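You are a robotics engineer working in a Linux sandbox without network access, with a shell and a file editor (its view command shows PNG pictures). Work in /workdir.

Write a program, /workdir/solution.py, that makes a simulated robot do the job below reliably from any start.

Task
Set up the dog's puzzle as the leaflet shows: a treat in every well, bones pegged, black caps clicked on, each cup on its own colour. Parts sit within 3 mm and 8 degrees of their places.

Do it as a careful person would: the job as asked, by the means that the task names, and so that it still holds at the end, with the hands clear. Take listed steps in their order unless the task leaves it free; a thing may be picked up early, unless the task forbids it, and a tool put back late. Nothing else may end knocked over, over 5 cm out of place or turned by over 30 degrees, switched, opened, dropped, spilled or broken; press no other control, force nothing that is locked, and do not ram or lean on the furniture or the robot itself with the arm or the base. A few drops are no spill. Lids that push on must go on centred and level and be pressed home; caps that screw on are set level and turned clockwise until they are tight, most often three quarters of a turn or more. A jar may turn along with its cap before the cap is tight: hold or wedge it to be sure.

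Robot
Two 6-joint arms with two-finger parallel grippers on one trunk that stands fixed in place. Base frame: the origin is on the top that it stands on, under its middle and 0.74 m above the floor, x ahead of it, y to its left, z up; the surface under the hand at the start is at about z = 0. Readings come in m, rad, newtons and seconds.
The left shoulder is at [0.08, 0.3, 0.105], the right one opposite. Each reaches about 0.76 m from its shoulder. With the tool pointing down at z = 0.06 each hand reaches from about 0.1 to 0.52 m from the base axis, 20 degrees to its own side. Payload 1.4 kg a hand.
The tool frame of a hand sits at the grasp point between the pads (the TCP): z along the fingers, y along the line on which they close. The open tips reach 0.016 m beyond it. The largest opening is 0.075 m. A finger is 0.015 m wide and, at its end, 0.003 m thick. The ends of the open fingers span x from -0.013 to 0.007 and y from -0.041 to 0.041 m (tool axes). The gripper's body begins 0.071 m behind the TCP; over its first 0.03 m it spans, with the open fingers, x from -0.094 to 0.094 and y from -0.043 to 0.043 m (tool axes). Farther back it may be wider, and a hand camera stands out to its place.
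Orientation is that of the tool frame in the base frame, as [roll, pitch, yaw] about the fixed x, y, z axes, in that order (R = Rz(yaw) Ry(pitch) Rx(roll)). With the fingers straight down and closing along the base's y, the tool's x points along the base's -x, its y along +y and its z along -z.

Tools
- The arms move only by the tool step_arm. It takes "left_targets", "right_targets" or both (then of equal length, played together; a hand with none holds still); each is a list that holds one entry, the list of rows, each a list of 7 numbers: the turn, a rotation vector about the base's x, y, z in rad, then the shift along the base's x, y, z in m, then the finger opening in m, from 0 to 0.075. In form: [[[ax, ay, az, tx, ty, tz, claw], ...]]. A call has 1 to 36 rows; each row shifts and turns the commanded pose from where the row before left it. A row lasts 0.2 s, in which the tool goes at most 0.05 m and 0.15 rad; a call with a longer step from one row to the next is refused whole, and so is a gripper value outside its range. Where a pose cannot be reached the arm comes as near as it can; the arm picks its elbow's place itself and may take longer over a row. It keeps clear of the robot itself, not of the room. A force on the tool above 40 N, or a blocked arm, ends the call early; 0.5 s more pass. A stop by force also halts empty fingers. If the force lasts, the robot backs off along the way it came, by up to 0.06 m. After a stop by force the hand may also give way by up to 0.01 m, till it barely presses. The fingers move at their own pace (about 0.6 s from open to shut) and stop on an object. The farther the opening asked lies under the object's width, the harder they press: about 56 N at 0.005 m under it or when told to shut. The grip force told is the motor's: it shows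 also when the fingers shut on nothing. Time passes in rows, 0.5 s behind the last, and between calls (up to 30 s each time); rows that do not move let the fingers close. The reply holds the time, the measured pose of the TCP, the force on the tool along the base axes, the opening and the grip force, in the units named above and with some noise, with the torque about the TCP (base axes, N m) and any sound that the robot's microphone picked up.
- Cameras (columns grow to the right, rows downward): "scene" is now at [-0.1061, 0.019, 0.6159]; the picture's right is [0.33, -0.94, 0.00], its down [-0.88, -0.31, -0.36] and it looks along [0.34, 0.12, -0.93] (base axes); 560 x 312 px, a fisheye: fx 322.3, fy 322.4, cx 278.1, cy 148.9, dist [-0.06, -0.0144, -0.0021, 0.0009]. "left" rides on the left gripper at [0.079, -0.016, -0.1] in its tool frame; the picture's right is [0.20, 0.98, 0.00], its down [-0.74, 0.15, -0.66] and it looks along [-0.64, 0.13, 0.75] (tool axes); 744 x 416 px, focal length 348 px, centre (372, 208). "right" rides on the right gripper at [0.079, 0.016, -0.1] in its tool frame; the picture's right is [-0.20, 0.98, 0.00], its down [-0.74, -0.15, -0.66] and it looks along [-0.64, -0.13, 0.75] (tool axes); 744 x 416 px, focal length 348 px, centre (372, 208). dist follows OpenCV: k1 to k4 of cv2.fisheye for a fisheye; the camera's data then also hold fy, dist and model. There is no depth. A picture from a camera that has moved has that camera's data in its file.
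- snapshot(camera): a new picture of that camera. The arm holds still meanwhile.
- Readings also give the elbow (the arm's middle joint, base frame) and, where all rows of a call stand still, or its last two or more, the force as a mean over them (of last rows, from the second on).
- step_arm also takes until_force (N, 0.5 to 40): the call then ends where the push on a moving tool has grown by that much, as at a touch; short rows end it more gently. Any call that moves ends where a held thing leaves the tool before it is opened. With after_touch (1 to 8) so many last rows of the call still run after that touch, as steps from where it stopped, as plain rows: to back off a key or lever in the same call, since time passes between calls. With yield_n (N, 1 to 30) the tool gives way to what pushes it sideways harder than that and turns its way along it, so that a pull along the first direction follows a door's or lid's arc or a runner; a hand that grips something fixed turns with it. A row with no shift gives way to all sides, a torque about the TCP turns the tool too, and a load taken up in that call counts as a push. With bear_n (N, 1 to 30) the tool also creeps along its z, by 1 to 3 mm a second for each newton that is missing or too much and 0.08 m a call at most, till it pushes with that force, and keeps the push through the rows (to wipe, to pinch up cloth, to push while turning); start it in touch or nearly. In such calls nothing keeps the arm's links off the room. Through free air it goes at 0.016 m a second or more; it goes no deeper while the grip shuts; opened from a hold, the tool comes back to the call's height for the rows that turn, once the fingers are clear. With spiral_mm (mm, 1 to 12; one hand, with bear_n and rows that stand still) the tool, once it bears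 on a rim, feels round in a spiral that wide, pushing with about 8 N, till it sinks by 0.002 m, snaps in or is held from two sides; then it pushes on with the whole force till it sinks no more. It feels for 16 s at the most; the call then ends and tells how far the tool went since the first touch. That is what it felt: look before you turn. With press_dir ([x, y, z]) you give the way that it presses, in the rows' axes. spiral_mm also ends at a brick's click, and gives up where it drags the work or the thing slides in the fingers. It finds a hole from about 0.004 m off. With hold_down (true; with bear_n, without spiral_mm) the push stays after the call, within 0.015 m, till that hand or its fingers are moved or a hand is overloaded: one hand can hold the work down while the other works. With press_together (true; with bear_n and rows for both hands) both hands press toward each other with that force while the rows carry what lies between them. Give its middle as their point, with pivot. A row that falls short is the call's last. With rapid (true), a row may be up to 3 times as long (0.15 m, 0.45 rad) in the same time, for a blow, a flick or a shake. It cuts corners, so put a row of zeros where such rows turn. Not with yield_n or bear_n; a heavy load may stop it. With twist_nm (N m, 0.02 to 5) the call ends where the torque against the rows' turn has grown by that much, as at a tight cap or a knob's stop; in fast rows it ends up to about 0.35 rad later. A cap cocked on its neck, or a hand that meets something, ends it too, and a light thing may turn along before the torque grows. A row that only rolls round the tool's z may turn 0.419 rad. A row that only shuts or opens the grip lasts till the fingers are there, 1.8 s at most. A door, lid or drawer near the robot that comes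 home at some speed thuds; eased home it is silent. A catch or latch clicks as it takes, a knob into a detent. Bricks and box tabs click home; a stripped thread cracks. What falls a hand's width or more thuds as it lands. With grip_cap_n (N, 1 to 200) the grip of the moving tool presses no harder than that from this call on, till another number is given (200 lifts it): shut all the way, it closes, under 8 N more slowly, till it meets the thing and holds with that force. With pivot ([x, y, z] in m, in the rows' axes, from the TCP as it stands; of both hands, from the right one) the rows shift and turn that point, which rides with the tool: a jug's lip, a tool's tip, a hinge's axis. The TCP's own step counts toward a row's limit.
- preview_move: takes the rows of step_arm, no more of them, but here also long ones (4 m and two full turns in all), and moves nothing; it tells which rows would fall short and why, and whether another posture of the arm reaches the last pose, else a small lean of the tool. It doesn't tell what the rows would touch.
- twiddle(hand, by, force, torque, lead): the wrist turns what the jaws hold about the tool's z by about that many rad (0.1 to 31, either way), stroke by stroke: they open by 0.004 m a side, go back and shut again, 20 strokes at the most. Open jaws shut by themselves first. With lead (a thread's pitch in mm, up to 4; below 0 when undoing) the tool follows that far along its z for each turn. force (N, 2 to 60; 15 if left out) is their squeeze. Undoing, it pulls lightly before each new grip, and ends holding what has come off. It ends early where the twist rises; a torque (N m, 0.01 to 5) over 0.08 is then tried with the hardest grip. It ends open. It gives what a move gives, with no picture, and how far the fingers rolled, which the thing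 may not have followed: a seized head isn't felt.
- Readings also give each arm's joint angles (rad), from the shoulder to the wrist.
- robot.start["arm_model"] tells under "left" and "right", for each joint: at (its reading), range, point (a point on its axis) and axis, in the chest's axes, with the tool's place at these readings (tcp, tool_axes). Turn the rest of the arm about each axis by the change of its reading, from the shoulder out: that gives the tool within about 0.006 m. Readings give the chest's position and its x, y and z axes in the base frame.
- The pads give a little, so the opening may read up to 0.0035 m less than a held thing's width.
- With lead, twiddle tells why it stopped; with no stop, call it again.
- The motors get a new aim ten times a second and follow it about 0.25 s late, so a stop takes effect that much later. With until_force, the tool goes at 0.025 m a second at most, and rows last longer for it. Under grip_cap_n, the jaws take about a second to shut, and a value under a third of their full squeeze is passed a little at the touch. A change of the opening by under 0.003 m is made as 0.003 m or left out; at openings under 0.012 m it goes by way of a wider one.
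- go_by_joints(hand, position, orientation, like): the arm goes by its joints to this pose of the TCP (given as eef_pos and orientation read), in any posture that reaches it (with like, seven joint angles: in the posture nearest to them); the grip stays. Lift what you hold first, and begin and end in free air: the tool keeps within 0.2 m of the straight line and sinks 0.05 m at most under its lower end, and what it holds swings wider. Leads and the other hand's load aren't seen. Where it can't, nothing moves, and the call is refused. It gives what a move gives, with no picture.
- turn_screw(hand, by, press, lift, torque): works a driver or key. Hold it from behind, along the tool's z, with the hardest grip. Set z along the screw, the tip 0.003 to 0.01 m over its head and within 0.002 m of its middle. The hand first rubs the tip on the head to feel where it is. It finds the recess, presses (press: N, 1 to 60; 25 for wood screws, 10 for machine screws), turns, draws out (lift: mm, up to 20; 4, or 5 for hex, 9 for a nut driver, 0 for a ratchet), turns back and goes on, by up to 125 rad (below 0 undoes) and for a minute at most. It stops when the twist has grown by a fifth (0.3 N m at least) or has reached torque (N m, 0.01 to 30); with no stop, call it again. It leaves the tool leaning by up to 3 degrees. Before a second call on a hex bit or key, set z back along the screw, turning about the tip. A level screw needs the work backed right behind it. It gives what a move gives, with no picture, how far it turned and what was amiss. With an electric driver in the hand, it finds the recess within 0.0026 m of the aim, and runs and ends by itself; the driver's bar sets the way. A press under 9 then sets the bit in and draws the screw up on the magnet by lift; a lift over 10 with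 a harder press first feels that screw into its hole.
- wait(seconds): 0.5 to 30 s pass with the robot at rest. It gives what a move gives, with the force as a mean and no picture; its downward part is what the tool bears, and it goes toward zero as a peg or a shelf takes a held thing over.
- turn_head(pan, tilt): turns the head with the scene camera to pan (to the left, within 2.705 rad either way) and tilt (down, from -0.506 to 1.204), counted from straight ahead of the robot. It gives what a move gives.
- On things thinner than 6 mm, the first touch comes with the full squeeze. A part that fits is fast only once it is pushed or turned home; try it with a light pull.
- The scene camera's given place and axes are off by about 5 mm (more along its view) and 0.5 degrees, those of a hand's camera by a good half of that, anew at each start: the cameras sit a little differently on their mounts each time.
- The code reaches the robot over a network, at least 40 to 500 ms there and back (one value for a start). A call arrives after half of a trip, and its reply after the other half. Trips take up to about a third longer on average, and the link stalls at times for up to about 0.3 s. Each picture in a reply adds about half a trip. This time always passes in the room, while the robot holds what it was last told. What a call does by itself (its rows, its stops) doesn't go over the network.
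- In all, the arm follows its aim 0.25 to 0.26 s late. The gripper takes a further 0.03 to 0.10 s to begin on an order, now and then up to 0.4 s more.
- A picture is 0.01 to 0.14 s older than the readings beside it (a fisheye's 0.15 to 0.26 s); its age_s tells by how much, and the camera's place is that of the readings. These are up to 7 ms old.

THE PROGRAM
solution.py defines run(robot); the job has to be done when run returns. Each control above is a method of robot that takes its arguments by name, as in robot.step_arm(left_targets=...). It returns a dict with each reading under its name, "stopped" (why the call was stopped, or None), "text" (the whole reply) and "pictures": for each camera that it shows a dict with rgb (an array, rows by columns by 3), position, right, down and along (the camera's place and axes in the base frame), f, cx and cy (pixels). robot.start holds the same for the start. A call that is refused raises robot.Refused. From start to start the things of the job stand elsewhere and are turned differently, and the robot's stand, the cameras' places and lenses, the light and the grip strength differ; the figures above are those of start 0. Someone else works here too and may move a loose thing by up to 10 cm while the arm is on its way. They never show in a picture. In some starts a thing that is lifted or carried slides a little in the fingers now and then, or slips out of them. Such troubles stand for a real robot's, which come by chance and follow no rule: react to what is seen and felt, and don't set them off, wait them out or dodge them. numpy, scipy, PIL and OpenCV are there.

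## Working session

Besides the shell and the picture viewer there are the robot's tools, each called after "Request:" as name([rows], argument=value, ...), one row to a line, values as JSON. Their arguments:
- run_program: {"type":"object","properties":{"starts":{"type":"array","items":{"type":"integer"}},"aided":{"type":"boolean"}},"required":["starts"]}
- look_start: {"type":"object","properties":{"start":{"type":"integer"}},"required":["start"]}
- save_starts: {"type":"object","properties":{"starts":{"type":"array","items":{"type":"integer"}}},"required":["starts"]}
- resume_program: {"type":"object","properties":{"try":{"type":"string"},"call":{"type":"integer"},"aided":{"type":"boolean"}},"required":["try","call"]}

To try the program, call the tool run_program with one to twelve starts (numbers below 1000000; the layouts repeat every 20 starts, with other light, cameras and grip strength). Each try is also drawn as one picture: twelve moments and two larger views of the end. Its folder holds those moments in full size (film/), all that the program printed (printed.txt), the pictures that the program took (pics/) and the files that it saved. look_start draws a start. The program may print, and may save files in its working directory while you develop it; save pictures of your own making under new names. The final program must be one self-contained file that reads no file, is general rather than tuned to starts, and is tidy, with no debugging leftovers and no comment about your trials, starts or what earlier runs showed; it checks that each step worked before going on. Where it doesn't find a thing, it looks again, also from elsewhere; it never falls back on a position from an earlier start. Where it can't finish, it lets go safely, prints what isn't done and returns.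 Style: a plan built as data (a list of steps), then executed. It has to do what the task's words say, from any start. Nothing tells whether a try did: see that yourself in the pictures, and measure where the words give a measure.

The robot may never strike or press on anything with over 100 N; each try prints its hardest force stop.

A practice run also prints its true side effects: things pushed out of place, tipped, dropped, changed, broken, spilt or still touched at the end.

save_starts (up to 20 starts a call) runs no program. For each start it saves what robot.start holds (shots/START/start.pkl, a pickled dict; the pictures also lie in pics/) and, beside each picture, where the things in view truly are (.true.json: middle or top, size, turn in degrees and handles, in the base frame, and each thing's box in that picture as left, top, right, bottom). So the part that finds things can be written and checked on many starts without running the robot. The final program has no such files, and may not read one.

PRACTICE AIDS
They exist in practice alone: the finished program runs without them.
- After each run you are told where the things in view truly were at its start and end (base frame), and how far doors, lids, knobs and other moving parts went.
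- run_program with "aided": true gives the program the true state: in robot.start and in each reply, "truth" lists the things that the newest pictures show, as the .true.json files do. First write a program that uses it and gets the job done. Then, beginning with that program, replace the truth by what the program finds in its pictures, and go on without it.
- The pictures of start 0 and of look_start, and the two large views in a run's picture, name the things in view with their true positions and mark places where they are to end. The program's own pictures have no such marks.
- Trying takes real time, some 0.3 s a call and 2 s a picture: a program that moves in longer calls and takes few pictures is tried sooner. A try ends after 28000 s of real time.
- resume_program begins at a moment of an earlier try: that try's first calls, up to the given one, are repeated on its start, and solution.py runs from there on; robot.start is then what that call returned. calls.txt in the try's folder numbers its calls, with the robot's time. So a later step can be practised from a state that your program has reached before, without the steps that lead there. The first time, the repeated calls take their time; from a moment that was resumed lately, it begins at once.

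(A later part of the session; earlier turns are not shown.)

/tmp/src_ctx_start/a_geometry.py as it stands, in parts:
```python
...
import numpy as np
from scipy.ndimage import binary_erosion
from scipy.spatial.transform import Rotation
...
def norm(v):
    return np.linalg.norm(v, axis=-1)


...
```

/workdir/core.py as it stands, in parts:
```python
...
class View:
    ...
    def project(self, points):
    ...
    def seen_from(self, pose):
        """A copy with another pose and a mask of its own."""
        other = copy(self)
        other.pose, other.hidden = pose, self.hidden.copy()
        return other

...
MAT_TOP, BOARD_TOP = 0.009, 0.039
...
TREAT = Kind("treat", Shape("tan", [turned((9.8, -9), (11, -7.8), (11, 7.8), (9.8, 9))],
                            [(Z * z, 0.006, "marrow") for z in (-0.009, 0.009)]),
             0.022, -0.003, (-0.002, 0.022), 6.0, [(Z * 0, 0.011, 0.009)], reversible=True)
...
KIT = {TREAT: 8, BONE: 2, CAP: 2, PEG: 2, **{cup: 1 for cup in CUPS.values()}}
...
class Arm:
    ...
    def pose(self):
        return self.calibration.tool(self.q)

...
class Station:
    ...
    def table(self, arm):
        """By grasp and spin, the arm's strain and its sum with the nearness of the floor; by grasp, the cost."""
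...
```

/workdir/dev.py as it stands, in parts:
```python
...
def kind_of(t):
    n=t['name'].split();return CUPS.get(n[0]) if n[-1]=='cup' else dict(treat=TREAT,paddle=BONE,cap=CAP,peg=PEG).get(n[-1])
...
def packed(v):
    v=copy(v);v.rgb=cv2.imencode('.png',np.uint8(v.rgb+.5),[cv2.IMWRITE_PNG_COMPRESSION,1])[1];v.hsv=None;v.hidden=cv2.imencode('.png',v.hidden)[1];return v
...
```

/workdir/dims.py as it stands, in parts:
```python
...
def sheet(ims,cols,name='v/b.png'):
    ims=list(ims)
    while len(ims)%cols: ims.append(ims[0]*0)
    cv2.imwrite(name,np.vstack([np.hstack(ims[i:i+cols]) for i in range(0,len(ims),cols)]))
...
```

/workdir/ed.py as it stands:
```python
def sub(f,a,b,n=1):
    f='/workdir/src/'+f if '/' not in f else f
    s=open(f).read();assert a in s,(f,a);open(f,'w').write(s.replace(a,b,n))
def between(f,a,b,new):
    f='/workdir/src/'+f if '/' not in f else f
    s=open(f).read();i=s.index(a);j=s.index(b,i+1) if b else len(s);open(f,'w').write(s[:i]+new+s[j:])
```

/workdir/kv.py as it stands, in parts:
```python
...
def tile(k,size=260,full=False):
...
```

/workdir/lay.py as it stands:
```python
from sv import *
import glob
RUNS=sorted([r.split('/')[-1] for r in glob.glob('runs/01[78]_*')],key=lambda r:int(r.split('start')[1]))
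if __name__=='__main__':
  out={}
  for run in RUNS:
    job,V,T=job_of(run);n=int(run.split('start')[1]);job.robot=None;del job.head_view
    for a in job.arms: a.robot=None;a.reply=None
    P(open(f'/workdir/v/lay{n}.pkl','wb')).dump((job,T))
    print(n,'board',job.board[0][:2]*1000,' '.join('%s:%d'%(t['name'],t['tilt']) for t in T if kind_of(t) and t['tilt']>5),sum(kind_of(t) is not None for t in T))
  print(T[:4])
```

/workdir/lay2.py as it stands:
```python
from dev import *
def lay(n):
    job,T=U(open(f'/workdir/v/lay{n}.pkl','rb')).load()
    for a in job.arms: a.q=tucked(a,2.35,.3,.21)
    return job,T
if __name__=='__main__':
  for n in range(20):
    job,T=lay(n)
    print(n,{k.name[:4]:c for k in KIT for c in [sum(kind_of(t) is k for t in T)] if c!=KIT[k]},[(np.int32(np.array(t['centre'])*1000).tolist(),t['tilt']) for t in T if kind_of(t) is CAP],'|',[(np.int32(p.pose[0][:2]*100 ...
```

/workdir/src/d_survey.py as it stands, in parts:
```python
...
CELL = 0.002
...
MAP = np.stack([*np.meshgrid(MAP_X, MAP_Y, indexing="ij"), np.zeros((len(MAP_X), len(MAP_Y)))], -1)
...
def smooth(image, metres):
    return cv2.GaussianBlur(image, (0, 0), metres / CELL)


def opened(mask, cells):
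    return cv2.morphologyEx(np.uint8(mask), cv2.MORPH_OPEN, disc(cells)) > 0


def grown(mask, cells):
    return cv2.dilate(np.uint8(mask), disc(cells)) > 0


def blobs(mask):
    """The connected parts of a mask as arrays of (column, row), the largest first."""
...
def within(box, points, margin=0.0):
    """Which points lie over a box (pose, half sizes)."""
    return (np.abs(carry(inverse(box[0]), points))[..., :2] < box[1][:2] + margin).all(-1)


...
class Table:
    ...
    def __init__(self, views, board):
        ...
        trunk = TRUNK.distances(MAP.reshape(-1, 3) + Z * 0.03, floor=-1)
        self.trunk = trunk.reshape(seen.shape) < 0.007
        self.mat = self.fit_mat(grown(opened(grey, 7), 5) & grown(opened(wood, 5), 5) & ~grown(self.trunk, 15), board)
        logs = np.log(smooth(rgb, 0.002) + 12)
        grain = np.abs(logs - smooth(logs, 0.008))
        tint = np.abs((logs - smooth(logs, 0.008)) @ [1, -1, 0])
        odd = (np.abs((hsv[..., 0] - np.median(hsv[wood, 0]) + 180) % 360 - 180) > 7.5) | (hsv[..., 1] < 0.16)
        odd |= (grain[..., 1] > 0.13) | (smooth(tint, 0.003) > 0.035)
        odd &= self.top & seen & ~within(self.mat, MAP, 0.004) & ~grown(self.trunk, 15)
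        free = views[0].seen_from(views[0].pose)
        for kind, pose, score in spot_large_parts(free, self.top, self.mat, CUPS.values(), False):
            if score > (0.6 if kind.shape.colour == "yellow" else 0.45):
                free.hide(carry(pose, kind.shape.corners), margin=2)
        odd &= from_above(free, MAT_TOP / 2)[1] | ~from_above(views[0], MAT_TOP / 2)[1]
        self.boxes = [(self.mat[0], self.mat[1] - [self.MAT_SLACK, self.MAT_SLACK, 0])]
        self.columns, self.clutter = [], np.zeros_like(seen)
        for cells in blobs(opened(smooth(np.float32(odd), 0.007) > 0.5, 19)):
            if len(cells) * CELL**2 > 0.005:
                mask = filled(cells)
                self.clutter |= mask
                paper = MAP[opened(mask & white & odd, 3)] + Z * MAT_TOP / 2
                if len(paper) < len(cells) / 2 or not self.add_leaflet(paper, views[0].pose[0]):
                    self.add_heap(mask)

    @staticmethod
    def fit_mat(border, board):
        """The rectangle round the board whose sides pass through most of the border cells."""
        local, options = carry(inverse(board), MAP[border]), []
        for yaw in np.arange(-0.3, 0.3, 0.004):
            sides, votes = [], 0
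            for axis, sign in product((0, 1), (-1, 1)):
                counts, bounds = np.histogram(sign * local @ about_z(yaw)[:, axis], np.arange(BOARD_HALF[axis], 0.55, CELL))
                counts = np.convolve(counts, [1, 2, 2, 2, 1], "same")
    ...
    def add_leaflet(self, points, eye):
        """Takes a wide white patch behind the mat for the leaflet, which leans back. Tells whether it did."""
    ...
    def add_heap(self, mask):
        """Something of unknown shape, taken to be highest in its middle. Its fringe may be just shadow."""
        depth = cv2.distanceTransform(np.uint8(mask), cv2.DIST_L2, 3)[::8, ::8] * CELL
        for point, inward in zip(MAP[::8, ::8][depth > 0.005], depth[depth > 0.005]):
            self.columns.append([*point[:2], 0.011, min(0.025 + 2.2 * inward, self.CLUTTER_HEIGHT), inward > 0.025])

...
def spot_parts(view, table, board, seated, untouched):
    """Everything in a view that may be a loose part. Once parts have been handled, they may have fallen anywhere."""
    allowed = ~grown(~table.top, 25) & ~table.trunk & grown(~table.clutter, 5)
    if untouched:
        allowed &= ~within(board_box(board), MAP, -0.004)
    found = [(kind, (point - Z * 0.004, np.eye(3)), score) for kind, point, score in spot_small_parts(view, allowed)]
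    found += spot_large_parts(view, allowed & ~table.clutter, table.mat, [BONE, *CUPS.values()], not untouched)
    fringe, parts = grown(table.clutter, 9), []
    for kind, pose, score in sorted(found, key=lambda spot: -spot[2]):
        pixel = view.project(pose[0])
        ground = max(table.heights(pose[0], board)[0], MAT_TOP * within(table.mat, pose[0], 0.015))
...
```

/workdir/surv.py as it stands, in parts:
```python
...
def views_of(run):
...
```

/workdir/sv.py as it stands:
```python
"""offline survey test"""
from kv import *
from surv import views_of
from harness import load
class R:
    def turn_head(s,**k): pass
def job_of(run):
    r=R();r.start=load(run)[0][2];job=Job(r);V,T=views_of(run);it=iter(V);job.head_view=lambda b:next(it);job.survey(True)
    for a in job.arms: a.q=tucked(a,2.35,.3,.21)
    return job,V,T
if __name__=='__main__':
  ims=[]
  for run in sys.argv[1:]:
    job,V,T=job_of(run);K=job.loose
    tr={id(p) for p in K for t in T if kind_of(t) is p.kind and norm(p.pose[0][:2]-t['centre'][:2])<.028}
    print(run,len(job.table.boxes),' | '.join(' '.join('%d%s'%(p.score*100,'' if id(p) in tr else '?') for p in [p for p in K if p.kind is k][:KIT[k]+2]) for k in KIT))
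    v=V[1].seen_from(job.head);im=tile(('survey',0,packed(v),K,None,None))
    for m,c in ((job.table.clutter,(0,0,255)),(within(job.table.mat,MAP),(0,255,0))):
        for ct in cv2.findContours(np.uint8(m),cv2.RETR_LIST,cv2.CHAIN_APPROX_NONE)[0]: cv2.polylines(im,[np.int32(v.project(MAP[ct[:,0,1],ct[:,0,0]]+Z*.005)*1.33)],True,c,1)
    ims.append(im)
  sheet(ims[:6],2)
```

View /workdir/v/b.png

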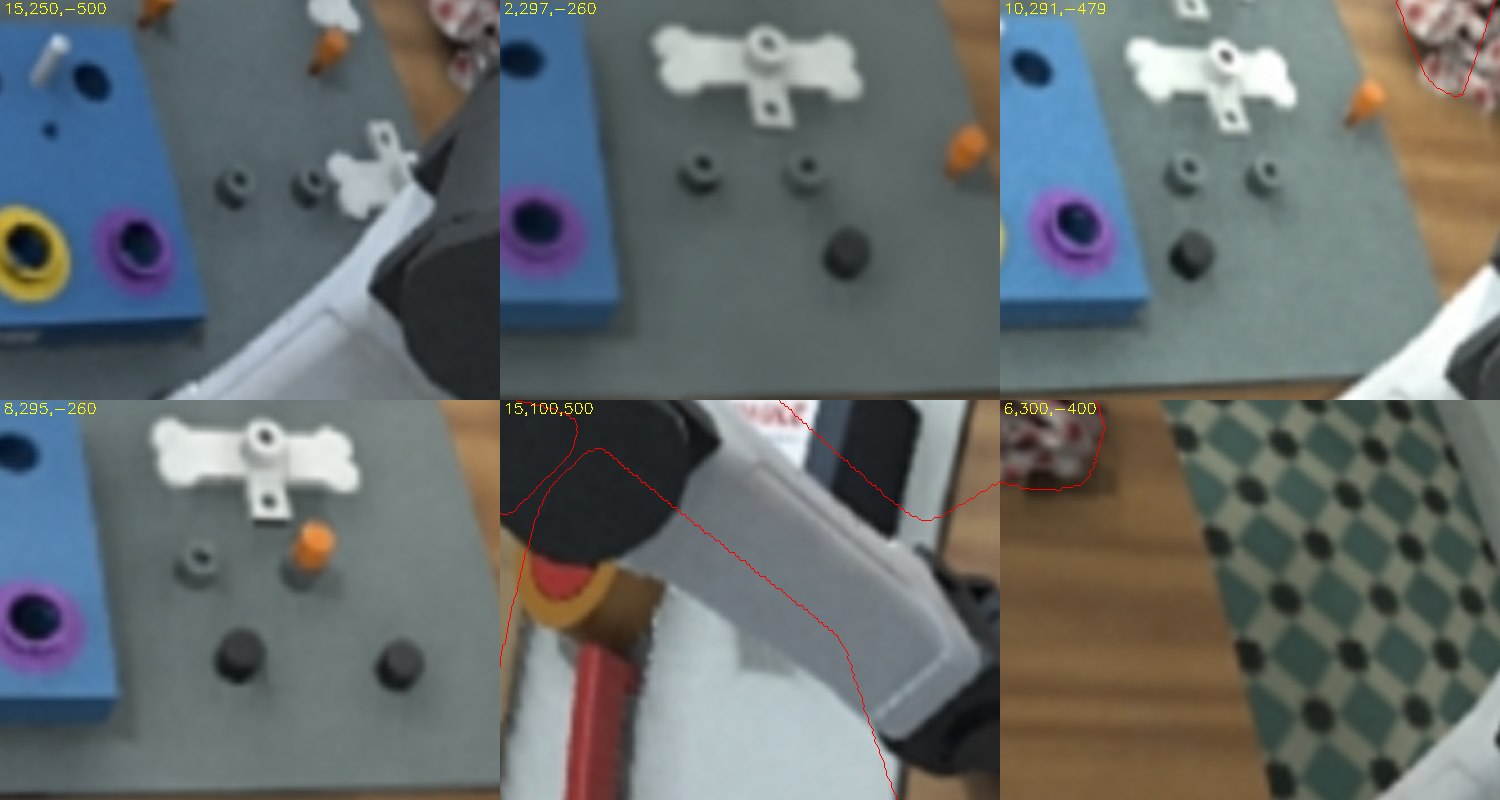

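```bash
cd /workdir; python3 - <<'E'
from ed import *
d='d_survey.py'
sub(d,"odd &= self.top & seen & ~within","odd &= seen & ~within")
between(d,"        for cells in blobs(opened(smooth(np.float32(odd)","    @staticmethod",'''        for cells in blobs(binary_fill_holes(opened(smooth(np.float32(odd), 0.007) > 0.5, 19))):
            if len(cells) * CELL**2 > 0.005:
                mask = np.zeros_like(seen)
                mask[cells[:, 1], cells[:, 0]] = True
                self.clutter |= mask
                paper = MAP[opened(mask & white & odd & within(self.mat, MAP * Y + X * self.mat[0][0][0]), 3)] + Z * MAT_TOP / 2
                if len(paper) < len(cells) / 2 or not self.add_leaflet(paper, views[0].pose[0]):
                    self.add_heap(mask)

''')
sub('a_geometry.py',"import binary_erosion","import binary_erosion, binary_fill_holes")
sub(d,"& ~table.trunk & grown(~table.clutter, 5)","& ~table.trunk & grown(~table.clutter, 19)")
E
./build.sh; cat > sv2.py <<'E'
from lay2 import *
from surv import views_of
from lay import RUNS
from kv import tile,sheet
ims=[]
for n in range(20):
    job,T=lay(n);K=job.loose
    tr={id(p) for p in K for t in T if kind_of(t) is p.kind and norm(p.pose[0][:2]-t['centre'][:2])<.03}
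    print(n,len(job.table.boxes),len(job.table.columns),' | '.join(' '.join('%d%s'%(p.score*100,'' if id(p) in tr else '?') for p in [p for p in K if p.kind is k][:KIT[k]+1+(k is TREAT)]) for k in KIT))
    if str(n) in sys.argv[1:]:
        v=views_of(RUNS[n])[0][1].seen_from(job.head);im=tile(('survey',n,packed(v),K,None,None))
        for m,c in ((job.table.clutter,(0,0,255)),(job.table.top,(255,255,255))):
            for ct in cv2.findContours(np.uint8(m),cv2.RETR_LIST,cv2.CHAIN_APPROX_NONE)[0]: cv2.polylines(im,[np.int32(v.project(MAP[ct[:,0,1],ct[:,0,0]]+Z*.005)*1.33)],True,c,1)
        ims.append(im)
if ims: sheet(ims,2)
E
python3 lay.py >/dev/null; python3 sv2.py 6 15 13 10 0 18
```

```text
0 2 1015 99 99 99 88 84 71 48 41 32 31? | 74 70 51? | 85? 76? 72? | 93 91 | 62 | 77 40? | 81 | 75
1 2 1050 99 99 99 98 84 61 51 37 29? 26? | 70 66 20? | 91? 80? 41? | 90 89 | 71 | 79 37? | 73 | 73
2 2 1000 99 99 99 99 99 82 80 62 26? 24? | 63 63 17? | 82? 80? 42? | 76 71 | 71 | 77 37? | 74 | 79
3 2 1036 99 99 98 98 98 91 84 82 27? 26? | 68 63 31? | 82? 74? 40? | 93 93 39? | 55 | 72 | 72 | 63
4 2 1006 97 97 97 96 86 85 82 82? 43? 33? | 74 70 20? | 88? 43 40? | 90 49? 37? | 62 | 81 38? | 69 | 62
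5 2 1002 99 98 96 80 58? 41 39 34 29? 26 | 64 58 | 85 77? 36? | 88 87 | 59 | 76 34? | 78 | 60
6 2 1204 99 98 98 57 56 39? 29? 28? 27? 25? | 69 35? 34 | 88 86 43? | 93 90 22? | 86 | 78 40? | 82 | 78
7 2 977 99 98 97 96 87 82? 68? 67 66? 41 | 69 65 17? | 78? 69? 40? | 93 90 42? | 61 | 78 | 66 | 64
8 2 999 99 99 99 98 87 87 72 48 27? 23? | 73 72 | 90? 88? 42? | 93 88 | 80 | 80 39? | 84 | 77
9 2 1011 99 99 99 99 99 91 68 51 30? 27? | 72 69 46? | 76? 70? 40? | 92 31 | 68 | 74 38? | 74 | 67
10 2 1054 99 99 99 98 85 79 73 41 26? 23? | 78 77 16? | 92? 90 63? | 90 59 | 76 | 77 40? | 76 | 79
11 2 1032 99 98 98 98 80 79 76 35 28? 20? | 66 66 | 89? 85? 47? | 91 57 | 66 | 78 31? | 76 | 58
12 2 996 99 99 98 98 86 82 71 65 28? 27? | 66 63 34? | 85? 83? 40? | 92 88 | 76 | 79 40? | 75 | 72
13 2 1165 99 99 99 98 98 83 62 53 27? 27? | 61 61 18? | 92? 90 59? | 92 | 60 | 73 | 66 | 59
14 2 985 99 99 98 86 69 68 49? 48 40 32 | 72 66 21? | 82 72 34? | 92 31 | 67 | 74 40? | 75 | 66
15 2 1089 99 99 99 88 86 83 49 35? 28? 28 | 67 19? | 92 88 62? | 90 87 | 73 | 80 | 74 | 70
16 2 1006 99 99 99 99 99 87 86 75 26? 23? | 60 56 29? | 87? 86? 41? | 91 85 17? | 72 | 79 35? | 77 | 70
17 2 942 99 98 98 97 97 83 79 62 32? 32? | 61 58 16? | 88 78 41? | 89 72 40? | 69 | 74 | 70 | 71
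18 2 1021 99 98 98 87 87 79 71 49 26? 24? | 44 42 38? | 79 77? 42? | 93 88 17? | 79 | 80 36? | 79 | 76
19 2 973 99 99 98 98 97 82 73? 71 65? 42? | 74 74 | 89? 78? 41? | 90 68 | 64 | 77 40? | 65 | 75
```

View /workdir/v/b.png

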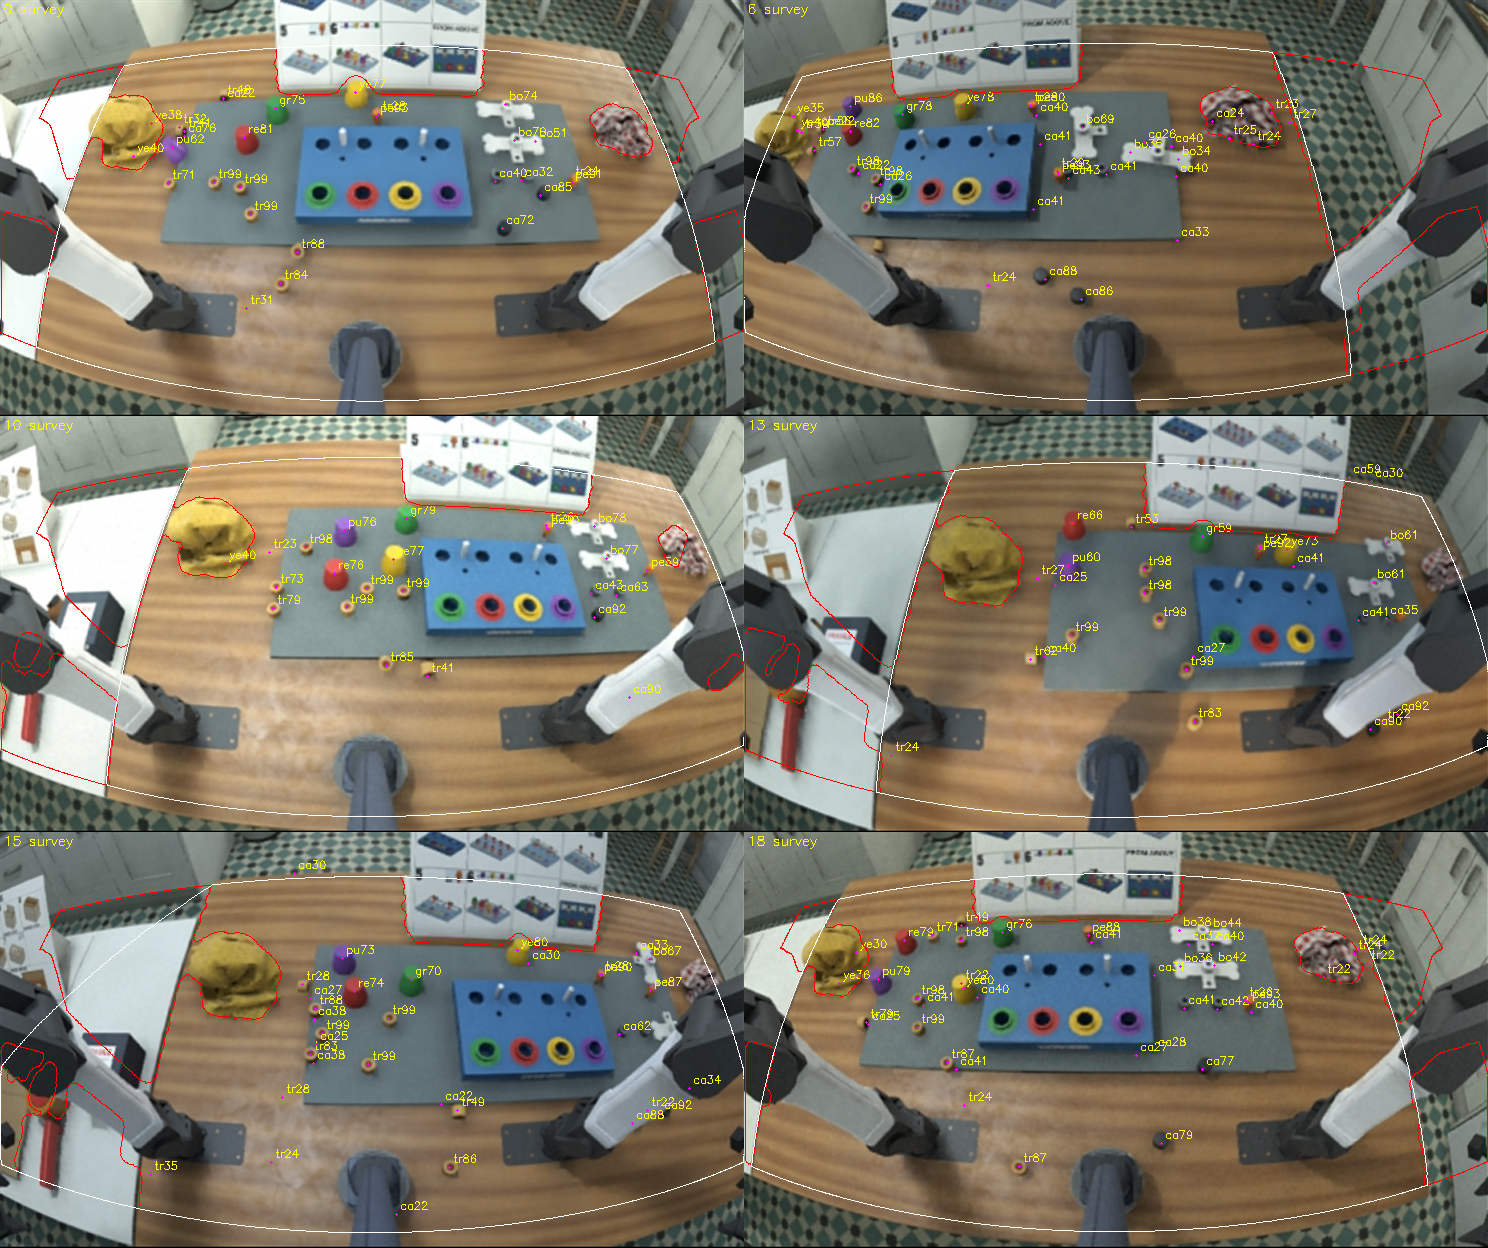

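```bash
cd /workdir; python3 - <<'E'
from lay2 import *
from surv import views_of
from lay import RUNS
from dims import sheet
ims=[]
for n in (6,15):
  job,T=lay(n)
  for v in views_of(RUNS[n])[0]:
    im=np.uint8(v.rgb[...,::-1]).copy()
    for ct in cv2.findContours(v.hidden,cv2.RETR_LIST,cv2.CHAIN_APPROX_NONE)[0]: cv2.polylines(im,[ct],True,(0,255,255),1)
    ims.append(cv2.resize(im,None,fx=1.35,fy=1.35,interpolation=cv2.INTER_CUBIC))
sheet(ims,2)
E
```

```text
(no output)
```

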